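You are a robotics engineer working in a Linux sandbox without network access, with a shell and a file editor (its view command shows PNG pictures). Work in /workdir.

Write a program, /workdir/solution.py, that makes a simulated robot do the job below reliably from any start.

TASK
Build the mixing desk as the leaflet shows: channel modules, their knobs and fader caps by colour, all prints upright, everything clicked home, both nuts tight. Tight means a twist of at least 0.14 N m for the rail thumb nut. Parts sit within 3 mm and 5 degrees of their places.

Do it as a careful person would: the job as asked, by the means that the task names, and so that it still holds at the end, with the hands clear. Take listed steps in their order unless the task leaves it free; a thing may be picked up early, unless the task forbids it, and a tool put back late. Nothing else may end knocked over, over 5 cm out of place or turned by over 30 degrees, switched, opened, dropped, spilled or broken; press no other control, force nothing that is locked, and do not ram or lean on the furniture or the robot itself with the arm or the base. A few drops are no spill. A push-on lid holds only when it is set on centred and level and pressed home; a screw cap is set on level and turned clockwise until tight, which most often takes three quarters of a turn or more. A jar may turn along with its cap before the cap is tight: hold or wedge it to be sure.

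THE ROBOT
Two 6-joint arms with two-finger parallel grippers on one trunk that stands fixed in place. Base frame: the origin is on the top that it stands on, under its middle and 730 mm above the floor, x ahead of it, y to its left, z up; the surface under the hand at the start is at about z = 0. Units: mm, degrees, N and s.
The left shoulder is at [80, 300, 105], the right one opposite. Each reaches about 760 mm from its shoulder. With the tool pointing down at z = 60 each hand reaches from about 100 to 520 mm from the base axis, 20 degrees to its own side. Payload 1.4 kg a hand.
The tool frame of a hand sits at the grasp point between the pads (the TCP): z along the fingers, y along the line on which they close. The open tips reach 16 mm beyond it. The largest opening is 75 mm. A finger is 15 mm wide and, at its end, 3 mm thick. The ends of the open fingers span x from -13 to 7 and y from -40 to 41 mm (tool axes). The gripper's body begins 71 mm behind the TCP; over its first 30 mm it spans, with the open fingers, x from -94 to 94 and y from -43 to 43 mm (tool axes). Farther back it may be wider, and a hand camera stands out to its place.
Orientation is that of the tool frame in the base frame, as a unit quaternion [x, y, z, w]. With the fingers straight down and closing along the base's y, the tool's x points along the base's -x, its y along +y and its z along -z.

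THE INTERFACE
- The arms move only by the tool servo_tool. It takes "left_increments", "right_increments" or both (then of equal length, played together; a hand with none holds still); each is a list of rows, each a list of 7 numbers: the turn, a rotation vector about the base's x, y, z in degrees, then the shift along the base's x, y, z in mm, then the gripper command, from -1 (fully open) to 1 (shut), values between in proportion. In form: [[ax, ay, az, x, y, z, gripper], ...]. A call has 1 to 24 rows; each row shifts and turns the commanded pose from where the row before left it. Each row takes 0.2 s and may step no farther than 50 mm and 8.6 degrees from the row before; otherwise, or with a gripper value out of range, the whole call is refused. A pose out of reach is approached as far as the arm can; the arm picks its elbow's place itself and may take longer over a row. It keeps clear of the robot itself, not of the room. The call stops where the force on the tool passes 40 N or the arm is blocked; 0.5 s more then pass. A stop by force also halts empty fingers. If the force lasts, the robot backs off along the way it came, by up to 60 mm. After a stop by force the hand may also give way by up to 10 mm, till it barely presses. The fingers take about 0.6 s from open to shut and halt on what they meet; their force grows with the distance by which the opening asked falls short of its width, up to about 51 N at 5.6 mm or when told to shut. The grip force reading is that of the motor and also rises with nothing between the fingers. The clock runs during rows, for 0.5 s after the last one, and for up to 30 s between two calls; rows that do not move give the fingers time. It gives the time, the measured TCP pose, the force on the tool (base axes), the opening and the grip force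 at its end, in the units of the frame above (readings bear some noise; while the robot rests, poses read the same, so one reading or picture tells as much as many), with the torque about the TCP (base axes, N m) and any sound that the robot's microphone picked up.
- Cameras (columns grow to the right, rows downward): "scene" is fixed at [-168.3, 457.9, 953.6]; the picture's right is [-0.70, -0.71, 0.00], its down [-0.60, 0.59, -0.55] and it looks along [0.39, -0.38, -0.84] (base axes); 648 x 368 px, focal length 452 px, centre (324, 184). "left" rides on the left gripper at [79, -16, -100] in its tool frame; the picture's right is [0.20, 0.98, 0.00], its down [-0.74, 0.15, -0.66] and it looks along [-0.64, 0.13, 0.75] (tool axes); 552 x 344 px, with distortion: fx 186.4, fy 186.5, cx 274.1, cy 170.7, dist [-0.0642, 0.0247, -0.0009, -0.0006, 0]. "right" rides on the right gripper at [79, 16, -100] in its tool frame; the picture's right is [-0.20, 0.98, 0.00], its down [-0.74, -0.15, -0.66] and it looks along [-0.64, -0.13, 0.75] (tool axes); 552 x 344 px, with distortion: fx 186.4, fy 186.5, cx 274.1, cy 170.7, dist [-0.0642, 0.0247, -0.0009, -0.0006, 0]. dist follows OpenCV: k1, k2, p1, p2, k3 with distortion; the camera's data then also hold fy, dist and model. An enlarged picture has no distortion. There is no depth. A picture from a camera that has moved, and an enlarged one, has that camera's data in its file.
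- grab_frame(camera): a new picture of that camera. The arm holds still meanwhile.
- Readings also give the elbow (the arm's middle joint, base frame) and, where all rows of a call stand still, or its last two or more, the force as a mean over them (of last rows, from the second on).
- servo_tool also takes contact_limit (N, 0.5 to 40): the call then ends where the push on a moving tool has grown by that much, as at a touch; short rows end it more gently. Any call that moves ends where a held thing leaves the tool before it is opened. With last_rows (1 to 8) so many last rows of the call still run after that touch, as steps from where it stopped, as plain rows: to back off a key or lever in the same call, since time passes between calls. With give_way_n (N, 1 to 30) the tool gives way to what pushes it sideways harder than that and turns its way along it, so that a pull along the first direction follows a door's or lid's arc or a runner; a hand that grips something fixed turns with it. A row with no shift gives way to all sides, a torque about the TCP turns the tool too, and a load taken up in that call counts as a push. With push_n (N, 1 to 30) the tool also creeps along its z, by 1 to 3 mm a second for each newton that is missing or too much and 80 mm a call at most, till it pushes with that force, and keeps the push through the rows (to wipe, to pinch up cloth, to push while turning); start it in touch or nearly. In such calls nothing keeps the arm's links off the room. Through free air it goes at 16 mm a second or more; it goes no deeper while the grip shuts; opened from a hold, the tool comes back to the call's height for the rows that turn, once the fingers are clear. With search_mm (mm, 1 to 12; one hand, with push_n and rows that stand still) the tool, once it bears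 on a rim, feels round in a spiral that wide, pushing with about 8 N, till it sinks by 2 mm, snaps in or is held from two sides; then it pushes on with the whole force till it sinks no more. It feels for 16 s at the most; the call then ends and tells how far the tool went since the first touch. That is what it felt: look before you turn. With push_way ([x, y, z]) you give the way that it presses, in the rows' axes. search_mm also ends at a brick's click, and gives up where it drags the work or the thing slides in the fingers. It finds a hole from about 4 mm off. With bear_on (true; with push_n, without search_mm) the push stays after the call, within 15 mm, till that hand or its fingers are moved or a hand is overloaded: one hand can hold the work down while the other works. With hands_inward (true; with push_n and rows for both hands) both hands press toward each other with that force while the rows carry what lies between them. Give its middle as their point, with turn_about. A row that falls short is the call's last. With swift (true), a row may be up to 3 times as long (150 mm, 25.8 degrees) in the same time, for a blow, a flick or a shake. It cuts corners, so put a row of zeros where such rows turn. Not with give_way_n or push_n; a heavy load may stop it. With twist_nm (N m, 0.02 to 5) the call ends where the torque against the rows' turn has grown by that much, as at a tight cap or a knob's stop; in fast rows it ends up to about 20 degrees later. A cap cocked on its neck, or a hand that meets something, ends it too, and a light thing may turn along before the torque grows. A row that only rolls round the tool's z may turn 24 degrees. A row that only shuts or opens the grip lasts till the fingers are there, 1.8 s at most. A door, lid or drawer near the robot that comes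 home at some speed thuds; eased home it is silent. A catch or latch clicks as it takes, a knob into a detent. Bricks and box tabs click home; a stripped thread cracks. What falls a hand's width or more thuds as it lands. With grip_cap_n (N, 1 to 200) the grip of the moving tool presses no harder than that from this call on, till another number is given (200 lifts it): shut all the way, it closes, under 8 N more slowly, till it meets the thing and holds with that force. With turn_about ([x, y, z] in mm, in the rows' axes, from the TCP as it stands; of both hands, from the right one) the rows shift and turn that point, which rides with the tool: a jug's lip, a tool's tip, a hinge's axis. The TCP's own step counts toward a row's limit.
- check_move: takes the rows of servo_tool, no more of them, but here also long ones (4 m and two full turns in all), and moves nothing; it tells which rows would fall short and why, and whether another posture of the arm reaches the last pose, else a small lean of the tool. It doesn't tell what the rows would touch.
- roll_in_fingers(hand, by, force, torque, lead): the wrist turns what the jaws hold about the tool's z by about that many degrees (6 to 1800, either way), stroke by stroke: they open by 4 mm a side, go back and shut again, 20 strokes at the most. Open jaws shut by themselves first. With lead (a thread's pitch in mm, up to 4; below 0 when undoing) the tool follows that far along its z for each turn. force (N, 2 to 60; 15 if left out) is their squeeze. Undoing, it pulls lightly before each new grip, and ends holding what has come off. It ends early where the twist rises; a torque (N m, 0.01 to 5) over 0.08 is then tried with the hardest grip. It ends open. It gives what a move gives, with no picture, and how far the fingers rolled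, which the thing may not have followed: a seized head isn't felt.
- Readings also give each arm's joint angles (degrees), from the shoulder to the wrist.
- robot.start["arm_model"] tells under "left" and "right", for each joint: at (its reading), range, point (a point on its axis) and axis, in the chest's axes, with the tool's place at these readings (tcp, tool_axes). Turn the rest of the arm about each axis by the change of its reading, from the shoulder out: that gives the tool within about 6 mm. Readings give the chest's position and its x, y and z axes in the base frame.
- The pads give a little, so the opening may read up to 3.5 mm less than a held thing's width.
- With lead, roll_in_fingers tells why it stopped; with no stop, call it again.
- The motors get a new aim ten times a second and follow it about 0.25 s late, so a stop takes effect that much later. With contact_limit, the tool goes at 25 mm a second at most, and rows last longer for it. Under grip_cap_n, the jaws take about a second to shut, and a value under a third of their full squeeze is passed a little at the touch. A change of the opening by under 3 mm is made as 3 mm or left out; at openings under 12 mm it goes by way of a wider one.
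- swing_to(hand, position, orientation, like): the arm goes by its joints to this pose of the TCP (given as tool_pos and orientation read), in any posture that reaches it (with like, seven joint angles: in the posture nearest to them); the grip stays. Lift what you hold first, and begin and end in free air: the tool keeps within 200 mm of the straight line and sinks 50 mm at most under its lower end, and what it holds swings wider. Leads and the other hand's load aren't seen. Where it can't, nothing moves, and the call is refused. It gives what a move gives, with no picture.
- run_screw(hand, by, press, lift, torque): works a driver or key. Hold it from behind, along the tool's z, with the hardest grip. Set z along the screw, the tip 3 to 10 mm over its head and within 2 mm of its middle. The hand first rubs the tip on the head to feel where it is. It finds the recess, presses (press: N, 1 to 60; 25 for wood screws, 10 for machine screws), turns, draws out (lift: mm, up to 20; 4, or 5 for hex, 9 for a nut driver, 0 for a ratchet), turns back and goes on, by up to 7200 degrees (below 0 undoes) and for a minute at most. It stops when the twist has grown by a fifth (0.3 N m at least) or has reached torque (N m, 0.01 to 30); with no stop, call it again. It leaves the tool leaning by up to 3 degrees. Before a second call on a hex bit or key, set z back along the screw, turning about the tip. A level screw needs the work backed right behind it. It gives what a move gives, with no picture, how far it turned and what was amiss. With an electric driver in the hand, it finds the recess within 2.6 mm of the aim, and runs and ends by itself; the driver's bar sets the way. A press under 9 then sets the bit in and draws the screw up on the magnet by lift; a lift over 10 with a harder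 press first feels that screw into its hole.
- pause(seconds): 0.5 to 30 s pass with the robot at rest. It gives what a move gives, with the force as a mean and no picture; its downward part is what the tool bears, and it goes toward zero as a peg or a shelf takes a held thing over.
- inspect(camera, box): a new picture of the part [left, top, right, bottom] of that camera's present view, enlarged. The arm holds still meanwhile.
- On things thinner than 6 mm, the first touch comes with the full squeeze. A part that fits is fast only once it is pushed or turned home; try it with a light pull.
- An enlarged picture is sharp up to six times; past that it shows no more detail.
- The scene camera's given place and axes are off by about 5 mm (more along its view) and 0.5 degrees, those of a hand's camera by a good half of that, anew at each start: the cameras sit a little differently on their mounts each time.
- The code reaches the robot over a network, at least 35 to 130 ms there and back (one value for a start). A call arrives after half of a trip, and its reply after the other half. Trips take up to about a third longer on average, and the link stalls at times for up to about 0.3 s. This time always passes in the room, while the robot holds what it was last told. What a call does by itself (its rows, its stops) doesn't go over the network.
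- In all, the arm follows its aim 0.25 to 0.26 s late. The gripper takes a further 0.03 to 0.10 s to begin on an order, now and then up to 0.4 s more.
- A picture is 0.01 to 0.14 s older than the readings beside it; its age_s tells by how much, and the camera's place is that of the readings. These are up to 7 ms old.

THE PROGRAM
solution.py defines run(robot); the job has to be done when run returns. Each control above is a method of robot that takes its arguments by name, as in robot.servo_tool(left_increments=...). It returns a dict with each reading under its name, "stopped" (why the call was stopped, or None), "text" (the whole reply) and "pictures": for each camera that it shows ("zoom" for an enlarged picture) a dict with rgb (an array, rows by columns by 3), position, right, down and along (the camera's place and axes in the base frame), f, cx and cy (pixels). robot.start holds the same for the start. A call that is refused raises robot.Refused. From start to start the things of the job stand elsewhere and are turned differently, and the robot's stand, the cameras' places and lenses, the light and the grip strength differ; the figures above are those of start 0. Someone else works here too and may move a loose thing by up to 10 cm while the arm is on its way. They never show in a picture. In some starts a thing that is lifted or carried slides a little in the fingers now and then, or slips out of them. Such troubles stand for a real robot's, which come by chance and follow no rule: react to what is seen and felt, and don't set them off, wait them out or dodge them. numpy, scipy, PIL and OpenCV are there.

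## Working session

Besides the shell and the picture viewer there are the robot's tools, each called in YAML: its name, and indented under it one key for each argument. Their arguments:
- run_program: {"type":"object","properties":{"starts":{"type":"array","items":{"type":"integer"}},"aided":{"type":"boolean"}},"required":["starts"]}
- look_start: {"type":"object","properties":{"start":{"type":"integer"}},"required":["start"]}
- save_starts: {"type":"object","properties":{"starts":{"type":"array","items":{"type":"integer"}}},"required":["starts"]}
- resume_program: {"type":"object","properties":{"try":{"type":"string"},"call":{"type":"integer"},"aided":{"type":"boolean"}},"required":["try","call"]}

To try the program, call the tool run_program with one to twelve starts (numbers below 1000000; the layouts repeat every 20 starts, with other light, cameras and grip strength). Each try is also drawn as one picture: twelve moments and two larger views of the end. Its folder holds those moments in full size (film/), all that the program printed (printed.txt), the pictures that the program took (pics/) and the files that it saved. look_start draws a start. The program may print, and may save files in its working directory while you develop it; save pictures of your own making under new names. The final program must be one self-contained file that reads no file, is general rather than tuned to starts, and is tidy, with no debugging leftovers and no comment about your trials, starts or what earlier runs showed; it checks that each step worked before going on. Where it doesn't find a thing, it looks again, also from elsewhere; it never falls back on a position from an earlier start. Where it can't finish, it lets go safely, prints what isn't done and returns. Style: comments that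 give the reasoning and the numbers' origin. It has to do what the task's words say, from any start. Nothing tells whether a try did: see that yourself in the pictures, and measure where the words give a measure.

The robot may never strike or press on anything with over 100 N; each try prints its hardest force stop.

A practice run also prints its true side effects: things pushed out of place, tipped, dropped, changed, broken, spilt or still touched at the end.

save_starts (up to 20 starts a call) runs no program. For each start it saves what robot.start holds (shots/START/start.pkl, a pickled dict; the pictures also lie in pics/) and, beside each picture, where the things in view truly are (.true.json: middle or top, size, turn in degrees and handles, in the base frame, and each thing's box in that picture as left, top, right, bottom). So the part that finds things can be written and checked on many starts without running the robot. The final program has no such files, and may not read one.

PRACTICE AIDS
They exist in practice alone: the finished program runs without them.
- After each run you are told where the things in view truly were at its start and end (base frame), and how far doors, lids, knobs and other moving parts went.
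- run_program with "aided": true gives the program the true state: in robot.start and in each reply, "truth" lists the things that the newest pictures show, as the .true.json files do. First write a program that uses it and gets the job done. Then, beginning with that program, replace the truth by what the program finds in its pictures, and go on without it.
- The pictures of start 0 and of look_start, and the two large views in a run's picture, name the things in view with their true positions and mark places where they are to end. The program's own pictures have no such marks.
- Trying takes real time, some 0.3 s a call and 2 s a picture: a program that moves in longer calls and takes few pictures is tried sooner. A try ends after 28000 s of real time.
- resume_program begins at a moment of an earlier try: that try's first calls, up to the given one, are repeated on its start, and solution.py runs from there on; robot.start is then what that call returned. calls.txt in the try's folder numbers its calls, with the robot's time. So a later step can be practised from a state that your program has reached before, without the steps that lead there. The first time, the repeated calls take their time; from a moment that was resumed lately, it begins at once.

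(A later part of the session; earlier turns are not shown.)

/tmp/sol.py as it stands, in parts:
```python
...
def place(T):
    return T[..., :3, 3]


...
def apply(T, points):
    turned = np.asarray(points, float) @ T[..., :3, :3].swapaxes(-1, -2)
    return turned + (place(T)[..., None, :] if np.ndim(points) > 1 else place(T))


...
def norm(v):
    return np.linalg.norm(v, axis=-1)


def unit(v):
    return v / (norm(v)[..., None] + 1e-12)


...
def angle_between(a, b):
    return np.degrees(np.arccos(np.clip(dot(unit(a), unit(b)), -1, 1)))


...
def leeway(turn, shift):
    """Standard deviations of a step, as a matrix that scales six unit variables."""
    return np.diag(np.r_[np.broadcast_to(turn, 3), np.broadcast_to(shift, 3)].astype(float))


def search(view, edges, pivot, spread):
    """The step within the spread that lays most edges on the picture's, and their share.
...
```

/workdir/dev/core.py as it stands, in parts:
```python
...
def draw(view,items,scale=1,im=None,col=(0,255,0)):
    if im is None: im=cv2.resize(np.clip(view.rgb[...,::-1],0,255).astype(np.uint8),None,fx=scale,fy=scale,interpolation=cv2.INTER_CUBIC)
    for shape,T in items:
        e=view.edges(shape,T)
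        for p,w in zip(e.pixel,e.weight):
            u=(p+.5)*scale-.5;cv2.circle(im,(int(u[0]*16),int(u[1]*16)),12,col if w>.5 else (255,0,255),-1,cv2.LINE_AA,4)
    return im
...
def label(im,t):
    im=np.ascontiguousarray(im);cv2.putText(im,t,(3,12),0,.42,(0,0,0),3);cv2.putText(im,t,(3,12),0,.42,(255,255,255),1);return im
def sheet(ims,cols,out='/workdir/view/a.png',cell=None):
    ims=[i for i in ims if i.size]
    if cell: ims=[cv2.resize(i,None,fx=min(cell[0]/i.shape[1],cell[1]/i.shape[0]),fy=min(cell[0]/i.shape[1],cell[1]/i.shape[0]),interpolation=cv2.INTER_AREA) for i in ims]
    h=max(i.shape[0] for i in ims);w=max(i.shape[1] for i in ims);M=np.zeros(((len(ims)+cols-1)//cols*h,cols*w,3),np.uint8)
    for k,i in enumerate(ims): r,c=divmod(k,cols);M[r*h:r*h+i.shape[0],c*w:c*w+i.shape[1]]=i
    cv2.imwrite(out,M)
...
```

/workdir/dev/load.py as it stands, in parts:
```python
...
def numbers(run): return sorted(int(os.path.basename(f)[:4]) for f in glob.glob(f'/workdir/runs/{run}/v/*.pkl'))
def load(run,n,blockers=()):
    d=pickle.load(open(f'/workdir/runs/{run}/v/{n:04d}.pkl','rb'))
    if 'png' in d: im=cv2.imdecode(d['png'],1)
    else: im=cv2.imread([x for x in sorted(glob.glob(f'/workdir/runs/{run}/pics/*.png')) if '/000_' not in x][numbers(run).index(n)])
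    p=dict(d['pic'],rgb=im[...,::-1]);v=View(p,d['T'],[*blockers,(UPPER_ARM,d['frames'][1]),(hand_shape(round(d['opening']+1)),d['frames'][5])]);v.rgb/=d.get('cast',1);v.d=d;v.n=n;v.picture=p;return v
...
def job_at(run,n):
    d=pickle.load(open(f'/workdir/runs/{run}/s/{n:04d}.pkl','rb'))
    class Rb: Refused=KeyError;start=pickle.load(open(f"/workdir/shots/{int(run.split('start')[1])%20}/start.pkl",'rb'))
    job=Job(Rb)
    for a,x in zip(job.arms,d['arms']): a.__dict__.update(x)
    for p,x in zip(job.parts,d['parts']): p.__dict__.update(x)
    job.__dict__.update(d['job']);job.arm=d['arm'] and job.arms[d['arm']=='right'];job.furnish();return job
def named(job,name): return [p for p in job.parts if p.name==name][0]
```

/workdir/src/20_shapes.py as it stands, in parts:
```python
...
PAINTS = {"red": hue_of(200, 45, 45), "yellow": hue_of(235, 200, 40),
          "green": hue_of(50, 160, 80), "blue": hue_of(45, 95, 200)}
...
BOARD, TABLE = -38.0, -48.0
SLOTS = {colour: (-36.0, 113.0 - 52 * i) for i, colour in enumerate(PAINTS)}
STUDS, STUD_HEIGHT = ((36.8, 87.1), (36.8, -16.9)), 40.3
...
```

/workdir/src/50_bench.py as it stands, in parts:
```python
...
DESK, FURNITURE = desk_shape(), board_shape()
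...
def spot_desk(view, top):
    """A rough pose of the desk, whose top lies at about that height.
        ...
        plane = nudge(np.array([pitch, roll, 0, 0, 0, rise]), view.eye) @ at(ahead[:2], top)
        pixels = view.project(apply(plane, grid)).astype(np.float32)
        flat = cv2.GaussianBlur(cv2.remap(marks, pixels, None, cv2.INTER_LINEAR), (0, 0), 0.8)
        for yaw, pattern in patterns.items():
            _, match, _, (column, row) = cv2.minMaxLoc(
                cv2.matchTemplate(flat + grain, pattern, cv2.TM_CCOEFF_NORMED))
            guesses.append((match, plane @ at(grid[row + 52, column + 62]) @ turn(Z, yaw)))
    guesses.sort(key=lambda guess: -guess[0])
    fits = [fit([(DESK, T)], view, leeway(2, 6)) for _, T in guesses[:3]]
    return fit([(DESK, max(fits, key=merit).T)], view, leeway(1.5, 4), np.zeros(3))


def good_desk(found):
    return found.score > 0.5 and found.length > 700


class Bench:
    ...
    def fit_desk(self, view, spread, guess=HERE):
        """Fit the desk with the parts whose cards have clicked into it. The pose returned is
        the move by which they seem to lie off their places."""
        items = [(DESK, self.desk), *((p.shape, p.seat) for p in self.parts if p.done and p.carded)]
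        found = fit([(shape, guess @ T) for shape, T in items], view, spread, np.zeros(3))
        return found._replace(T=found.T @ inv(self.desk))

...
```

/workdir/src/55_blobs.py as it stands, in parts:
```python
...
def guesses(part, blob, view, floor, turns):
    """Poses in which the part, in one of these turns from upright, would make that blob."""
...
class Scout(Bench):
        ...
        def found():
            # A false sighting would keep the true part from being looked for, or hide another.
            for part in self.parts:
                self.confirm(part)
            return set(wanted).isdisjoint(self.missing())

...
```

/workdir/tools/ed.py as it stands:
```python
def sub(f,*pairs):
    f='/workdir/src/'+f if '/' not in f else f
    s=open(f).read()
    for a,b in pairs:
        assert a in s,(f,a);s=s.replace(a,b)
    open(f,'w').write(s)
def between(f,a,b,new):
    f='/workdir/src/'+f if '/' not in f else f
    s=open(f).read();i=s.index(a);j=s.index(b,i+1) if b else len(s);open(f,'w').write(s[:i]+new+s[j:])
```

```bash
cd /workdir; PYTHONPATH=tools python - <<'EOF'
from ed import *
sub('src/50_bench.py',
('''    fits = [fit([(DESK, T)], view, leeway(2, 6)) for _, T in guesses[:3]]
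    return fit([(DESK, max(fits, key=merit).T)], view, leeway(1.5, 4), np.zeros(3))


def good_desk(found):
    return found.score > 0.5 and found.length > 700
''','''    best = max((fit([(DESK, T)], view, leeway(2, 6)) for _, T in guesses[:3]), key=merit)
    # The slots repeat, so the match may be one slot off.
    return max((fit([(DESK, best.T @ at(0, aside, 0))], view, leeway(1.5, 4), np.zeros(3))
                for aside in (0, SLOT_PITCH, -SLOT_PITCH)), key=merit)


def good_desk(found):
    """The bare desk shows over 0.8 of its edges; a fit that is a slot off, under 0.7."""
    return found.score > 0.74 and found.length > 700
'''))
sub('src/20_shapes.py',('''SLOTS = {colour: (-36.0, 113.0 - 52 * i) for i, colour in enumerate(PAINTS)}''','''SLOT_PITCH = 52.0
SLOTS = {colour: (-36.0, 113.0 - SLOT_PITCH * i) for i, colour in enumerate(PAINTS)}'''))
EOF
cd dev; cat > cal4.py <<'EOF'
from load import *
r1=lambda x:np.round(x,1)
for run in sys.argv[1:]:
    out=[]
    for n in numbers(run)[:4]:
        v=load(run,n)
        first=not v.d['errors'].any()
        if not first: break
        f=spot_desk(v,48 if v.picture['rgb'].shape[1]==552 and 'dist' in v.picture and abs(v.d['stand'][0,3]-60)<1e-6 else 0)
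        out.append(f"{n} {v.d['arm'][0]} {f.score:.2f} {f.length:.0f} {r1(place(f.T))}")
    print(run,*out,sep=' | ')
EOF
OMP_NUM_THREADS=1 python cal4.py $(cd ../runs; ls -d 027_* ) & OMP_NUM_THREADS=1 python cal4.py $(cd ../runs; ls -d 026_* ); wait
```

```text
027_start60 | 4 l 0.84 2113 [386.6  10.4  55. ] | 8 l 0.90 2378 [-3.1  3.2  0.8]
027_start62 | 4 l 0.32 2338 [445.1 112.6  42.8] | 7 r 0.85 2306 [ 379.8 -100.7   41. ] | 11 l 0.93 1691 [-5.  23.5  0.7]
027_start63 | 4 l 0.68 1592 [377.6 -75.4  44.5] | 9 l 0.86 2017 [2.9 2.6 2.1]
027_start64 | 4 l 0.80 2242 [372.7  25.5  33.8] | 8 l 0.90 2312 [ 7.7  2.9 -6. ]
027_start65 | 4 l 0.74 2175 [381.9  19.5  52.1] | 8 l 0.89 2289 [-1.7  0.7  1.4]
027_start67 | 4 l 0.82 2549 [330.1  79.7  50. ] | 8 l 0.93 1900 [-2.1 -0.7  2. ]
027_start69 | 4 l 0.76 2574 [374.  107.4  57.8] | 8 l 0.86 2442 [ 8.7  4.3 12.4]
027_start70 | 4 l 0.25 2239 [477.9   7.4  58.7] | 7 r 0.81 2670 [ 378.8 -170.2   52.1] | 11 l 0.88 2428 [  3.5 -16.6  15.1]
027_start72 | 4 l 0.79 2401 [327.2  64.3  49.6] | 8 l 0.89 2199 [0.5 0.2 3.2]
027_start75 | 4 l 0.69 1440 [389.7 -80.1  59.5] | 9 l 0.85 2193 [-14.6  -9.8   3.6]
027_start76 | 4 l 0.71 1499 [375.2 -85.1  55.5] | 9 l 0.89 1753 [6.2 0.3 7.1]
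027_start79 | 4 l 0.76 2078 [329.3 -70.   43.9] | 9 l 0.92 2238 [ 1.8 -4.1  0.2]
026_start62 | 4 l 0.81 1647 [367.5 -77.6  44.4] | 9 l 0.90 2274 [ 7.3  0.4 -0.9]
026_start63 | 4 l 0.68 1605 [377.5 -75.8  44.6] | 9 l 0.86 2009 [3.3 3.4 1.9]
026_start64 | 4 l 0.81 2238 [372.5  25.9  33.4] | 8 l 0.90 2301 [ 8.3  2.9 -6.3]
026_start65 | 4 l 0.74 2179 [382.2  19.8  52.1] | 8 l 0.89 2285 [-2.   0.3  1.3]
026_start67 | 4 l 0.82 2535 [329.3  79.1  49.8] | 8 l 0.93 1900 [-0.8  0.2  2. ]
026_start68 | 4 l 0.34 2163 [432.4 -19.7  -0.5] | 7 r 0.73 2096 [376.9 -61.7  49.8] | 11 l 0.88 2138 [  6.2 -23.1  10.2]
026_start69 | 4 l 0.76 2574 [374.  107.4  57.8] | 8 l 0.86 2429 [ 8.7  4.7 12.4]
026_start70 | 4 l 0.25 2303 [480.5 -32.   24.4] | 7 r 0.80 2676 [ 379.3 -170.1   52.4] | 11 l 0.88 2432 [  3.  -16.4  15.6]
026_start72 | 4 l 0.79 2393 [327.3  64.3  49.5] | 8 l 0.89 2213 [0.4 0.3 3.2]
026_start75 | 4 l 0.68 1439 [389.6 -80.3  59.5] | 9 l 0.84 2188 [-15.1  -9.2   2.8]
026_start76 | 4 l 0.28 2421 [444.  102.5  45. ] | 7 r 0.48 2589 [ 383.3 -133.6   57.7] | 10 l 0.25 2244 [441.9  65.2  58.7] | 13 r 0.92 2221 [388.6 -85.2  50.9]
026_start79 | 4 l 0.77 2082 [330.4 -69.9  43.8] | 9 l 0.91 2241 [ 0.2 -3.9  0.3]
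```

```bash
cd /workdir/dev; cat > chk.py <<'EOF'
from load import *
import re
r1=lambda x:np.round(x,1)
for run in sys.argv[1:]:
    out=[];snaps=sorted(int(f[:4]) for f in os.listdir(f'/workdir/runs/{run}/s'))
    for l in open(f'/workdir/runs/{run}/log.txt'):
        m=re.match(r'\[\s*\d+ c(\d+)\] CHECK',l)
        if not m: continue
        n=int(m[1]);job=job_at(run,min([s for s in snaps if s>=n] or [snaps[-1]]));job.desk=HERE
        if n not in numbers(run): continue
        v=load(run,n);t=time.time()
        f=[job.fit_desk(v,leeway((.5,.5,5),(10,10,2)),at(0,y,0)) for y in (0,52,-52)]
        v=load(run,n,[(p.shape,p.T) for p in job.parts if p.T is not None and not (p.done and p.carded)])
        g=job.fit_desk(v,leeway((.5,.5,5),(10,10,2)))
        out.append(f'{n}: {f[0].score:.2f}/{g.score:.2f} al {max(f[1].score,f[2].score):.2f} {norm(place(g.T)):.1f}')
    print(run,*out[:12],sep=' | ')
print((time.time()-t)/4)
EOF
OMP_NUM_THREADS=1 python chk.py $(cd ../runs; ls -d 027_* | grep -v 63)
```

```text
027_start60 | 341: 0.72/0.78 al 0.40 1.2 | 638: 0.69/0.74 al 0.41 1.6
027_start62
027_start64 | 891: 0.62/0.74 al 0.44 0.9 | 982: 0.65/0.81 al 0.41 0.4 | 1275: 0.64/0.79 al 0.41 0.7
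027_start65 | 1063: 0.59/0.73 al 0.37 0.4 | 1231: 0.58/0.72 al 0.36 1.9
027_start67 | 133: 0.93/0.93 al 0.53 0.7 | 538: 0.74/0.79 al 0.48 0.7 | 636: 0.70/0.75 al 0.52 1.6 | 956: 0.58/0.73 al 0.35 0.1
027_start69 | 305: 0.91/0.91 al 0.50 1.2 | 1040: 0.60/0.71 al 0.36 2.2 | 1089: 0.62/0.74 al 0.36 1.3 | 1141: 0.63/0.74 al 0.37 1.6 | 1237: 0.63/0.73 al 0.37 1.2 | 1290: 0.54/0.66 al 0.34 1.5
027_start70 | 479: 0.83/0.83 al 0.35 1.1 | 969: 0.64/0.71 al 0.40 0.7 | 1022: 0.59/0.70 al 0.37 1.4
027_start72 | 851: 0.61/0.75 al 0.33 1.8 | 989: 0.57/0.72 al 0.31 0.3
027_start75 | 257: 0.78/0.78 al 0.37 2.6 | 502: 0.73/0.79 al 0.49 1.1 | 1120: 0.53/0.66 al 0.39 1.2
027_start76 | 592: 0.73/0.77 al 0.43 0.9 | 809: 0.63/0.76 al 0.43 1.6 | 1106: 0.66/0.81 al 0.39 0.9 | 1170: 0.65/0.80 al 0.40 1.0
027_start79 | 279: 0.82/0.82 al 0.35 1.1 | 789: 0.68/0.81 al 0.46 1.5 | 851: 0.63/0.78 al 0.36 1.2 | 871: 0.64/0.78 al 0.38 0.9 | 893: 0.66/0.81 al 0.45 1.1
0.0804142951965332
```

```bash
cd /workdir; cat dev/sh.py; for s in 69 65 72 75 76; do echo == $s; grep -B6 "desk is not where" runs/027_start$s/log.txt | grep -v "load\|study\|snap" | cut -c1-150 | tail -8; done
```

```text
"""sh.py RUN n n n ... : sheet of the pictures"""
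import sys;sys.path.insert(0,'/workdir/dev')
from load import *
run=sys.argv[1];N=numbers(run);ns=[min(N,key=lambda x:abs(x-int(a))) for a in sys.argv[2:]]
ims=[label(draw(load(run,n),[]),str(n)) for n in ns]
sheet(ims,3 if len(ims)>4 else 2,cell=(460,287) if len(ims)>4 else None)
== 69
[ 3284 c1264]   at [ 0.5  0.6 13.8] tilt [ 0.3 -0.1] yaw -0.1 F [ 0.  1. -0.] err [-1.8  1.7 -1.4] t1
[ 3298 c1268]   touch False -0.5:4 -0.8:6 -1.1:8 side [-0.7  0.6] F [ 1. -1.]
[ 3302 c1269]   press False -1.6:12 side [ 0.  -1.5] F [-0.  0.]
[ 3304 c1270] PRINT meter: the desk is not where it was
--
[ 3363 c1291] choose master knob right cost 0.0 lean 1 w 33.2 hold [ 0.   0.  21.7] 0
[ 3380 c1301] SEAT master knob lean 3 q [ 45.  28.  81.  71.   3. 106.]
[ 3389 c1303] PRINT master knob: the desk is not where it was
== 65
[ 3140 c1222]   press False -3.2:10 -4.4:12 side [-2.6 -0.5] F [-0. -2.]
[ 3141 c1223]   desk 1223 0.71 299 [-0.4  0.1  0.5 -5.4 -1.1 -4.7]
[ 3141 c1223]   at [4.7 1.5 3.4] tilt [-0.   0.3]  F [-0. -2. 12.] 
[ 3144 c1224]   press True -3.8:13 side [ 0.1 -0.1] F [3. 3.]
[ 3157 c1229] PRINT aerial: the desk is not where it was
== 72
[ 2455 c959]   desk 959 0.55 1185 [0.1 0.1 0.1 0.1 0.9 0.3]
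[ 2455 c959]   at [-0.3 -0.6 19.6] tilt [0.1 0. ]  F [-2. -1. -1.] 
[ 2468 c964]   touch False -3.1:1 -5.5:2 -6.0:6 -6.5:8 side [-0.4 -0.7] F [-2.  1.]
[ 2472 c966]   press False -1.4:10 -1.7:11 side [-2.2  2.5] F [0. 1.]
[ 2473 c967] PRINT aerial: the desk is not where it was
== 75
[ 2790 c1089] choose aerial right cost 2.6 lean 29 w 12.2 hold [-3.  -5.2 35.4] 30
[ 2806 c1098] SEAT aerial lean 30 q [44. 41. 59. 51. 14. 25.]
[ 2813 c1100] PRINT aerial: the desk is not where it was
== 76
[ 3275 c1161]   press False -3.7:12 side [-1.9  0.5] F [0. 2.]
[ 3277 c1162]   desk 1162 0.70 152 [ 0.1  1.1  0.6 -1.3 -1.5 -5. ]
[ 3277 c1162]   at [ 1.9 -1.   6.5] tilt [-1.2 -2.1]  F [ 0.  2. 12.] 
[ 3281 c1163]   press True -5.5:14 side [-1.3  1.5] F [2. 1.]
[ 3297 c1168] PRINT aerial: the desk is not where it was
```

```bash
cd /workdir/dev; cat > poor.py <<'EOF'
from load import *
r1=lambda x:np.round(x,1)
ims=[]
for run,n,name in [('027_start69',1270,'meter'),('027_start69',1303,'master knob'),('027_start65',1229,'aerial'),('027_start72',967,'aerial'),('027_start75',1100,'aerial'),('027_start76',1168,'aerial')]:
    snaps=sorted(int(f[:4]) for f in os.listdir(f'/workdir/runs/{run}/s'));job=job_at(run,max(s for s in snaps if s<n))
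    P=named(job,name)
    v=load(run,n,[(p.shape,p.T) for p in job.parts if p.T is not None and not (p.done and p.carded) and p is not P]+[(P.shape,P.seat)])
    items=[(DESK,job.desk),*((p.shape,p.seat) for p in job.parts if p.done and p.carded)]
    f=job.fit_desk(v,leeway(.4,1.5))
    ims.append(label(draw(v,items),f'{run} {n} {f.score:.2f} {f.length:.0f}'))
sheet(ims,3,cell=(500,312))
EOF
python poor.py
```

```text
(no output)
```

View /workdir/view/a.png

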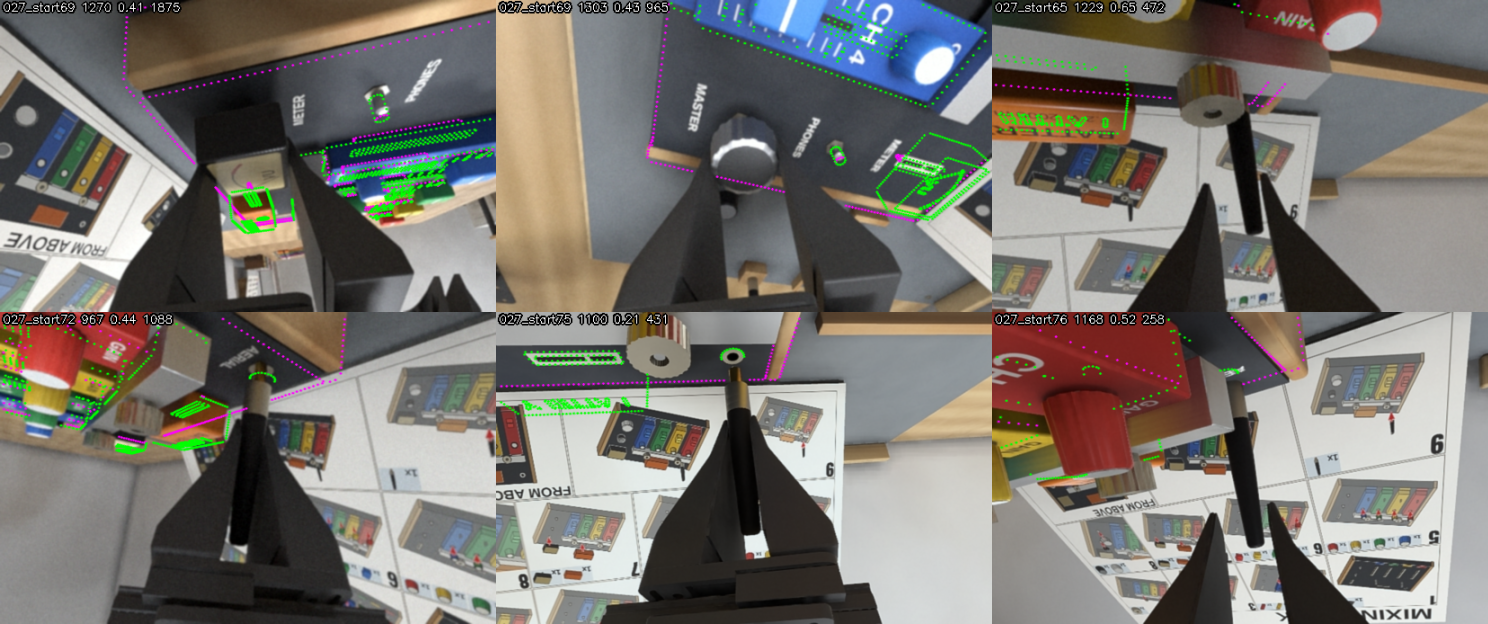

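```bash
cd /workdir/dev; cat > elev.py <<'EOF'
from load import *
import re
rows=[]
for run in sys.argv[1:]:
    snaps=sorted(int(f[:4]) for f in os.listdir(f'/workdir/runs/{run}/s'));job=job_at(run,snaps[0]);N=numbers(run)
    cur=None
    for l in open(f'/workdir/runs/{run}/log.txt'):
        m=re.match(r'\[\s*\d+ c(\d+)\] (.*)',l);n=int(m[1]);t=m[2]
        if t.startswith('SEAT'):
            cur=dict(run=run,n=n,name=re.match(r'SEAT (.*) lean',t)[1],lean=int(re.search(r'lean (\d+)',t)[1]),tries=0,ok=False,view=None,sc=[],err=[]);rows.append(cur)
        elif cur:
            if t.startswith('  desk'):
                cur['sc'].append(float(t.split()[2]))
                if cur['view'] is None:
                    d=pickle.load(open(f'/workdir/runs/{run}/v/{n:04d}.pkl','rb'));P=named(job,cur['name'])
                    w=place(d['T'])-apply(P.seat,P.shape.centre);cur['view']=float(angle_between(w,Z));cur['way']=unit(w)
            if t.startswith('  at') and 'err' in t and not cur['tries']: cur['err'].append([float(x) for x in re.search(r'err \[(.*?)\]',t)[1].split()])
            if t.startswith('  touch'): cur['tries']+=1
            if t.startswith('HOME'): cur['ok']=True;cur=None
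            elif t.startswith('PRINT'): cur=None
pickle.dump(rows,open('/tmp/rows.pkl','wb'))
rows=[r for r in rows if r['view'] is not None and r['tries']]
for lo,hi in((0,15),(15,25),(25,35),(35,45),(45,55),(55,65),(65,90)):
    R=[r for r in rows if lo<=r['view']<hi]
    if R: print(lo,hi,len(R),'tries %.2f'%np.mean([r['tries'] for r in R]),'fail',sum(not r['ok'] for r in R),'lean %.0f'%np.mean([r['lean'] for r in R]),'score %.2f'%np.mean([r['sc'][0] for r in R]))
for kind in('module','rail','nut','knob','cap','battery','meter','aerial'):
    R=[r for r in rows if kind in r['name']]
    E=np.array([np.mean(r['err'],0) for r in R if r['err']])
    print(kind,len(R),'tries %.2f'%np.mean([r['tries'] for r in R]),'err mean',E.mean(0),'sd',E.std(0))
for r in rows:
    if r['name'] in('battery','meter','aerial'): print(r['run'][-2:],r['n'],r['name'],'lean',r['lean'],'view %.0f'%r['view'],r['way'][:2].round(1),'tries',r['tries'],r['ok'],np.mean(r['err'],0).round(1) if r['err'] else '')
EOF
python elev.py $(cd ../runs; ls -d 027_* | grep -v 63)
```

```text
0 15 17 tries 1.06 fail 0 lean 25 score 0.77
15 25 39 tries 1.18 fail 2 lean 14 score 0.75
25 35 96 tries 1.12 fail 3 lean 1 score 0.76
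35 45 31 tries 1.06 fail 0 lean 11 score 0.75
45 55 11 tries 1.36 fail 2 lean 21 score 0.74
55 65 18 tries 1.56 fail 5 lean 30 score 0.68
65 90 9 tries 1.11 fail 3 lean 49 score 0.70
module 47 tries 1.13 err mean [ 0.15 -0.05 -1.1 ] sd [0.57 0.42 0.77]
rail 11 tries 1.00 err mean [-0.91 -0.06 -0.78] sd [0.54 0.34 0.61]
nut 22 tries 1.05 err mean nan sd nan
knob 62 tries 1.11 err mean [-0.85 -0.28 -0.73] sd [0.42 0.3  0.54]
cap 44 tries 1.09 err mean [-0.47 -0.33 -1.48] sd [0.57 0.49 0.81]
battery 10 tries 2.60 err mean [-0.9   2.48 -2.48] sd [0.2  0.02 0.07]
meter 14 tries 1.00 err mean [-1.51 -0.08 -1.03] sd [0.34 0.65 0.44]
aerial 11 tries 1.27 err mean nan sd nan
60 844 battery lean 20 view 49 [-0.1  0.7] tries 4 True 
60 917 meter lean 10 view 23 [0.1 0.4] tries 1 True [-1.5 -0.7 -1. ]
60 1016 aerial lean 39 view 71 [-0.7 -0.6] tries 1 True 
62 852 battery lean 30 view 56 [-0.1 -0.8] tries 3 True [-1.1  2.5 -2.4]
62 906 meter lean 10 view 22 [0.1 0.4] tries 1 True [-2.1 -0.7 -0.6]
62 1002 aerial lean 30 view 6 [ 0.  -0.1] tries 1 True 
64 997 battery lean 10 view 22 [ 0.1 -0.4] tries 4 True 
64 1083 meter lean 10 view 21 [0.1 0.4] tries 1 True [-2.  -0.7 -1.2]
64 1223 aerial lean 49 view 16 [0.1 0.3] tries 1 False 
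65 983 battery lean 10 view 21 [ 0.1 -0.3] tries 2 False 
65 1078 battery lean 10 view 20 [ 0.1 -0.3] tries 1 True 
65 1111 meter lean 10 view 22 [0.1 0.4] tries 1 True [-1.6 -0.6 -1.7]
65 1200 aerial lean 40 view 74 [-0.9 -0.4] tries 1 False 
67 769 battery lean 30 view 56 [-0.1 -0.8] tries 3 True 
67 856 meter lean 10 view 39 [-0.1 -0.6] tries 1 True [-1.   0.7 -1.9]
67 973 aerial lean 42 view 77 [-0.1  1. ] tries 1 True 
69 966 battery lean 10 view 39 [ 0.1 -0.6] tries 1 True 
69 1004 meter lean 30 view 55 [-0.1 -0.8] tries 1 False [-1.5  0.4 -0.3]
69 1052 meter lean 30 view 56 [-0.1 -0.8] tries 1 False [-1.3  0.1 -0.9]
69 1109 meter lean 30 view 54 [-0.1 -0.8] tries 1 False [-1. -0. -1.]
69 1203 meter lean 30 view 56 [-0.1 -0.8] tries 1 False [-1.2  0.9 -1. ]
69 1256 meter lean 30 view 56 [-0.1 -0.8] tries 1 False [-1.7  1.1 -1. ]
72 768 battery lean 30 view 57 [-0.1 -0.8] tries 3 True [-0.7  2.4 -2.6]
72 826 meter lean 10 view 39 [-0.1 -0.6] tries 1 True [-1.5  0.4 -1.5]
72 954 aerial lean 40 view 71 [-0.6  0.7] tries 1 False 
72 1020 aerial lean 50 view 17 [0.1 0.3] tries 1 True 
75 998 meter lean 0 view 31 [0.1 0.5] tries 1 True [-1.8 -0.8 -0.6]
75 1159 aerial lean 50 view 15 [ 0.2 -0.2] tries 2 True 
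76 896 battery lean 30 view 56 [-0.1 -0.8] tries 4 True 
76 962 meter lean 0 view 30 [-0.1 -0.5] tries 1 True [-1.1 -0.2 -1.3]
76 1050 aerial lean 31 view 63 [-0.9 -0.1] tries 2 False 
76 1142 aerial lean 60 view 80 [-0.9  0.3] tries 1 False 
79 977 battery lean 10 view 38 [-0.1 -0.6] tries 1 True 
79 1007 meter lean 0 view 31 [0.1 0.5] tries 1 True [-1.9 -0.9 -0.5]
79 1088 aerial lean 21 view 16 [ 0.2 -0.2] tries 2 True /workdir/dev/elev.py:29: RuntimeWarning: Mean of empty slice.
  print(kind,len(R),'tries %.2f'%np.mean([r['tries'] for r in R]),'err mean',E.mean(0),'sd',E.std(0))
numpy/_core/_methods.py:144: RuntimeWarning: invalid value encountered in scalar divide
  ret = ret.dtype.type(ret / rcount)
numpy/_core/_methods.py:222: RuntimeWarning: Degrees of freedom <= 0 for slice
  ret = _var(a, axis=axis, dtype=dtype, out=out, ddof=ddof,
numpy/_core/_methods.py:180: RuntimeWarning: invalid value encountered in divide
  arrmean = um.true_divide(arrmean, div, out=arrmean,
numpy/_core/_methods.py:214: RuntimeWarning: invalid value encountered in scalar divide
  ret = ret.dtype.type(ret / rcount)
```

```bash
cd /workdir; for s in 60 62 64 67 72 76 65 69 79; do echo == $s; awk '/SEAT battery/{p=1} p{print} /HOME battery|PRINT/{p=0}' runs/027_start$s/log.txt | grep -v "load\|desk\|heard\|draw_out" | sed 's/^\[[^]]*\] *//' | awk '/^at/{last=$0; if(after){print "   then " last; after=0}; next} /^touch/{print last} /^press/{print "   " $0; after=1}' | cut -c1-120; done | head -120
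```

```text
== 60
at [ 0.2  0.4 15.8] tilt [-0.1 -0.2] yaw -0.2 F [ 1.  0. -1.] 
   press False -0.9:7 -1.3:11 side [-0.7  1.1] F [2. 1.]
   then at [-0.1 -0.2  8.8] tilt [0.1 0.4] yaw -0.0 F [ 2.  1. 11.] 
at [ 0.2 -0.1 13.7] tilt [0.1 0.3] yaw 0.1 F [-2.  1. -1.] 
   press False -1.1:8 -0.9:12 side [-1.3  1.1] F [ 2. -1.]
   then at [-0.5  0.1  9.3] tilt [ 0.1 -0. ] yaw -0.2 F [ 2. -1. 12.] 
at [ 0.5  0.1 14.4] tilt [ 0.  -0.2] yaw -0.1 F [-1.  0. -2.] 
   press False -0.9:12 side [-1.6  0.5] F [ 1. -2.]
   then at [-0.5  0.2  9.6] tilt [ 0.  -0.5] yaw -0.1 F [ 1. -2. 12.] 
at [ 1.3  0.3 13.9] tilt [0.  0.1] yaw 0.1 F [-1.  0. -2.] 
   press False -1.6:9 -2.1:11 side [-1.7  1.4] F [ 2. -2.]
   then at [ 1.5 -0.8  4.2] tilt [-0.5 -0.5] yaw 0.5 F [ 2. -2. 11.] 
   press True -0.7:14 -1.8:16 -2.5:17 -3.0:17 -3.2:18 -6.5:15 side [-1.3 -0.2] F [ 0. -0.]
== 62
at [ 0.5  0.4 13.9] tilt [-0.2  0.1] yaw -0.2 F [ 2.  2. -0.] err [-0.9  2.4 -2.6] t1
   press False -1.7:10 -2.0:13 side [ 0.4 -2.1] F [-1.  0.]
   then at [ 0.4 -0.4  9.4] tilt [0.  0.4] yaw -0.3 F [-1.  0. 13.] err [-1.   1.6 -3.1] t0
at [-0.   0.6 12.3] tilt [0.3 0.6] yaw -0.1 F [-1. -0. -2.] err [-1.3  2.5 -2.2] t0
   press False -1.6:13 side [ 0.5 -1.9] F [0. 1.]
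   then at [-0.1 -0.8  9.5] tilt [ 0.2 -0.1] yaw -0.3 F [ 0.  1. 13.] err [-0.5  2.2 -3. ] t1
at [ 0.1 -0.1 14.6] tilt [ 0.3 -0.2] yaw -0.0 F [-2. -1. -1.] err [-1.3  1.9 -1.9] t1
   press False -1.7:11 side [ 0.2 -1.1] F [2. 2.]
   then at [0.1 1.9 4.1] tilt [ 0.5 -0.2] yaw 0.2 F [ 2.  2. 11.] err [-1.3  1.9 -2.4] t1
   press True -1.5:14 -2.6:17 -6.3:18 side [ 0.7 -3.1] F [0. 1.]
== 64
at [-0.9 -0.4 14.8] tilt [-0.1  0. ] yaw 0.1 F [ 0. -1. -1.] 
   press False -1.3:13 side [0.1 2.7] F [ 2. -1.]
   then at [-1.9  0.6  8.6] tilt [-0.4 -0.9] yaw -0.3 F [ 2. -1. 13.] 
at [ 0.5  0.4 13.7] tilt [ 0.1 -0.1] yaw 0.1 F [-1.  1. -2.] 
   press False -1.4:13 side [0.5 2.7] F [ 1. -0.]
   then at [0.1 0.2 9.3] tilt [0.2 0. ] yaw 0.1 F [ 1. -0. 13.] 
at [-0.2 -0.6 14.4] tilt [-0.2  0.1] yaw 0.1 F [-2.  0. -2.] 
   press False -1.4:12 side [0.7 1.9] F [1. 1.]
   then at [-0.3 -0.4  9.9] tilt [0.2 0. ] yaw 0.2 F [ 1.  1. 12.] 
at [ 1.4  0.6 13.9] tilt [ 0.1 -0. ] yaw -0.1 F [ 1. -0. -1.] 
   press False -3.9:8 -5.1:10 -5.4:11 side [0.  3.4] F [1. 0.]
   then at [1.4 0.6 3.5] tilt [ 0.5 -0.7] yaw -0.2 F [ 1.  0. 11.] 
   press True -1.0:13 -1.4:15 -1.7:16 -2.2:18 -5.5:16 side [0.1 2.1] F [-1. -1.]
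== 67
at [ 0.1 -0.2 13.7] tilt [-0.   0.1] yaw -0.1 F [ 0.  1. -1.] 
   press False -1.8:10 -1.8:15 side [-0.4 -1.4] F [2. 1.]
   then at [ 0.3 -0.3  9.5] tilt [ 0.6 -0.3] yaw -0.3 F [ 2.  1. 15.] 
at [ 0.4  0.5 14.3] tilt [ 0.1 -0.1] yaw -0.0 F [-1. -2. -1.] 
   press False -1.8:13 side [ 0.1 -1.5] F [2. 0.]
   then at [-0.8  0.2  9.6] tilt [ 0.2 -0.5] yaw 0.1 F [ 2.  0. 13.] 
at [-0.1  0.7 14. ] tilt [ 0.1 -0.1] yaw 0.0 F [-1.  1. -1.] 
   press False -1.9:11 side [ 0.2 -1.4] F [ 0. -0.]
   then at [1.  2.6 3.8] tilt [1.  0.2] yaw -0.1 F [ 0. -0. 11.] 
   press True -1.5:15 -3.4:16 -6.7:18 side [-0.2 -2.7] F [1. 2.]
== 72
at [ 0.8  0.4 14.2] tilt [-0.4  0.3] yaw -0.1 F [1. 0. 0.] err [-0.6  2.5 -2.3] t1
   press False -1.7:14 side [ 0.3 -1.9] F [1. 2.]
   then at [ 0.4 -0.8  9.5] tilt [ 0.7 -0.3] yaw -0.0 F [ 1.  2. 14.] err [-0.1  2.1 -3. ] t1
at [-0.2  0.8 15.5] tilt [-0.1 -0.2] yaw -0.1 F [ 0. -0. -1.] err [-0.7  2.8 -2. ] t1
   press False -1.5:10 -2.1:12 side [ 0.8 -2.5] F [-1. -3.]
   then at [-0.3 -0.6  9.6] tilt [0.2 0.4] yaw -0.3 F [-1. -3. 12.] err [-0.7  1.3 -2.9] t0
at [ 0.2  0.3 13.8] tilt [0.2 0.5] yaw -0.3 F [-2. -1. -1.] err [-0.1  2.3 -1.7] t1
   press False -2.1:12 side [ 0.7 -2.4] F [1. 0.]
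   then at [1.3 1.1 3.9] tilt [0.9 0.3] yaw -0.5 F [ 1.  0. 12.] err [-0.   0.9 -1.6] t1
   press True -2.0:16 -6.2:16 side [-0.4 -2. ] F [-2.  1.]
== 76
at [-0.2 -0.6 13.9] tilt [-0.2  0.4] yaw -0.0 F [ 1.  1. -1.] 
   press False -1.6:13 side [-0.3 -2.1] F [0. 1.]
   then at [-0.2 -1.5  9.3] tilt [0.1 0.1] yaw -0.3 F [ 0.  1. 13.] 
at [ 0.1 -0.8 14.5] tilt [0.1 0.3] yaw 0.0 F [-1. -0. -2.] 
   press False -1.3:12 side [-0.5 -2.4] F [2. 2.]
   then at [-0.7 -2.3  9.6] tilt [-0.  -0.3] yaw -0.2 F [ 2.  2. 12.] 
at [ 0.2  0.1 14. ] tilt [ 0.1 -0.1] yaw 0.1 F [-1. -1. -3.] 
   press False -1.6:10 -2.0:12 side [-1.  -1.7] F [-0. -1.]
   then at [-0.6 -1.4  9.6] tilt [-0.2  0.4] yaw -0.2 F [-0. -1. 12.] 
at [-0.4  0.5 14.4] tilt [0.2 0.1] yaw 0.1 F [-1. -2. -1.] 
   press False -2.8:8 -3.5:15 side [-0.4 -2.5] F [-0.  0.]
   then at [0.8 0.7 3.6] tilt [0.4 0.1] yaw 0.1 F [-0.  0. 15.] 
   press True -1.7:18 -5.2:16 side [-0.6 -1.6] F [1. 1.]
== 65
at [-0.1 -0.2 12.5] tilt [0.4 0.2] yaw 0.3 F [-1.  1. -2.] 
   press False -2.0:9 -2.1:12 side [0.4 2.8] F [ 2. -0.]
   then at [-0.4 -0.8  7.6] tilt [0.5 1.1] yaw -0.2 F [ 2. -0. 12.] 
   press False -0.8:15 -1.4:18 -2.6:21 -3.4:21 -3.9:22 -4.5:24 -5.5:25 -6.4:27 -8.6:25 -9.5:26 -9.8:28 -9.9:30 side [-2.
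   then at [ 1.2 -1.8 14.8] tilt [-0.2  2.4] yaw -0.2 F [-1.  1. -2.] 
at [-0.4 -0.7 14.9] tilt [-0.3 -0. ] yaw -0.0 F [-0.  1. -0.] 
   press False -1.2:11 side [-0.5  2.1] F [ 2. -0.]
   then at [-0.4  0.1  7.8] tilt [-0.2  0.5] yaw 0.0 F [ 2. -0. 11.] 
   press False -1.1:14 -1.4:18 -2.7:20 -4.6:22 -5.1:24 -6.8:26 -9.6:26 -10.2:30 side [-2.1  3. ] F [ 2. -2.]
   then at [-2.5  4.1 23.2] tilt [ 0.6 -0. ] yaw -0.0 F [-2.  1. -0.] 
at [ 0.5 -0.3 13.3] tilt [0.  0.1] yaw 0.0 F [-0. -1. -2.] 
   press False -4.3:8 -6.2:12 side [-0.2  4.6] F [ 0. -1.]
   then at [1.3 1.3 1.7] tilt [ 0.4 -0.2] yaw 0.3 F [ 0. -1. 12.] 
   press True -0.9:14 -1.5:18 -5.4:15 side [-0.7  0.9] F [-1. -0.]
== 69
at [ 0.4  0.9 14.2] tilt [ 0.1 -0.2] yaw 0.3 F [ 0. -1. -1.] 
   press False -1.3:8 -1.8:13 side [-1.   2.8] F [ 1. -1.]
   then at [0.4 2.3 1.3] tilt [ 0.2 -0.2] yaw 0.3 F [ 1. -1. 13.] 
   press True -1.1:16 -5.1:16 side [-0.7  0.8] F [ 2. -3.]
== 79
at [-0.1  0.1 14.6] tilt [0.2 0.1] yaw -0.1 F [ 1. -1. -1.] 
   press False -2.7:10 -3.8:11 side [-0.1  0.1] F [-2. -0.]
   then at [0.3 0.6 3. ] tilt [0.9 0.2] yaw -0.4 F [-2. -0. 11.] 
   press True -0.9:14 -1.7:16 -4.8:14 side [-0.2  0.7] F [-1. -1.]
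```

```bash
cd /workdir; cat > tools/inpos.py <<'EOF'
import re,sys,glob,numpy as np,collections
D=collections.defaultdict(list)
for f in sorted(sum((glob.glob(f'/workdir/runs/{p}*/log.txt') for p in sys.argv[1:]),[])):
    if 'start63' in f: continue
    name=None
    for l in open(f):
        t=l.split('] ',1)[1]
        if t.startswith('SEAT'): name=re.match(r'SEAT (.*) lean',t)[1];last=None;prev=''
        elif name:
            if t.startswith('  at'):
                p=[float(x) for x in re.search(r'at \[(.*?)\]',t)[1].split()]
                F=[float(x) for x in re.search(r'F \[(.*?)\]',t)[1].split()]
                last=p if F[2]>7 else None
            elif t.startswith('  press True') and last: D[name].append(last);last=None
            elif t.startswith('HOME') or t.startswith('PRINT'):
                if last and ('nut' in name or 'rail' in name) and t.startswith('HOME'): D[name].append(last)
                name=None
np.set_printoptions(precision=2,suppress=True)
for k,v in D.items(): v=np.array(v);print(f'{k:18s}',len(v),'mean',v.mean(0),'sd',v.std(0))
EOF
python tools/inpos.py 027
```

```text
red module         11 mean [0.33 0.35 3.69] sd [0.3  0.33 0.86]
yellow module      11 mean [-0.05 -0.25  4.48] sd [0.2  0.31 0.51]
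green module       11 mean [0.64 0.18 2.45] sd [0.46 0.32 0.36]
blue module        11 mean [0.91 0.13 3.02] sd [0.42 0.32 0.52]
right nut          5 mean [ 0.02 -0.02  5.54] sd [0.35 0.55 1.6 ]
yellow knob        10 mean [0.58 0.11 0.96] sd [0.54 0.36 1.58]
green knob         10 mean [-0.18 -0.06  0.71] sd [0.56 0.39 0.71]
battery            9 mean [0.9  1.14 3.23] sd [0.49 0.98 0.99]
meter              9 mean [-0.03 -0.5   3.81] sd [0.37 0.85 0.6 ]
master knob        9 mean [ 0.49 -0.21  0.17] sd [0.24 0.46 0.65]
phones knob        9 mean [ 0.48 -0.17  0.98] sd [0.36 0.47 0.4 ]
aerial             8 mean [0.2  0.19 3.01] sd [2.12 2.57 5.6 ]
rail               6 mean [-0.15  0.03 -0.03] sd [0.51 0.73 0.32]
left nut           6 mean [ 0.2  -0.33  6.08] sd [0.44 0.24 0.43]
red knob           8 mean [-0.04 -0.4   0.41] sd [0.46 0.32 0.42]
blue knob          9 mean [0.09 0.29 0.6 ] sd [0.32 0.33 0.46]
```

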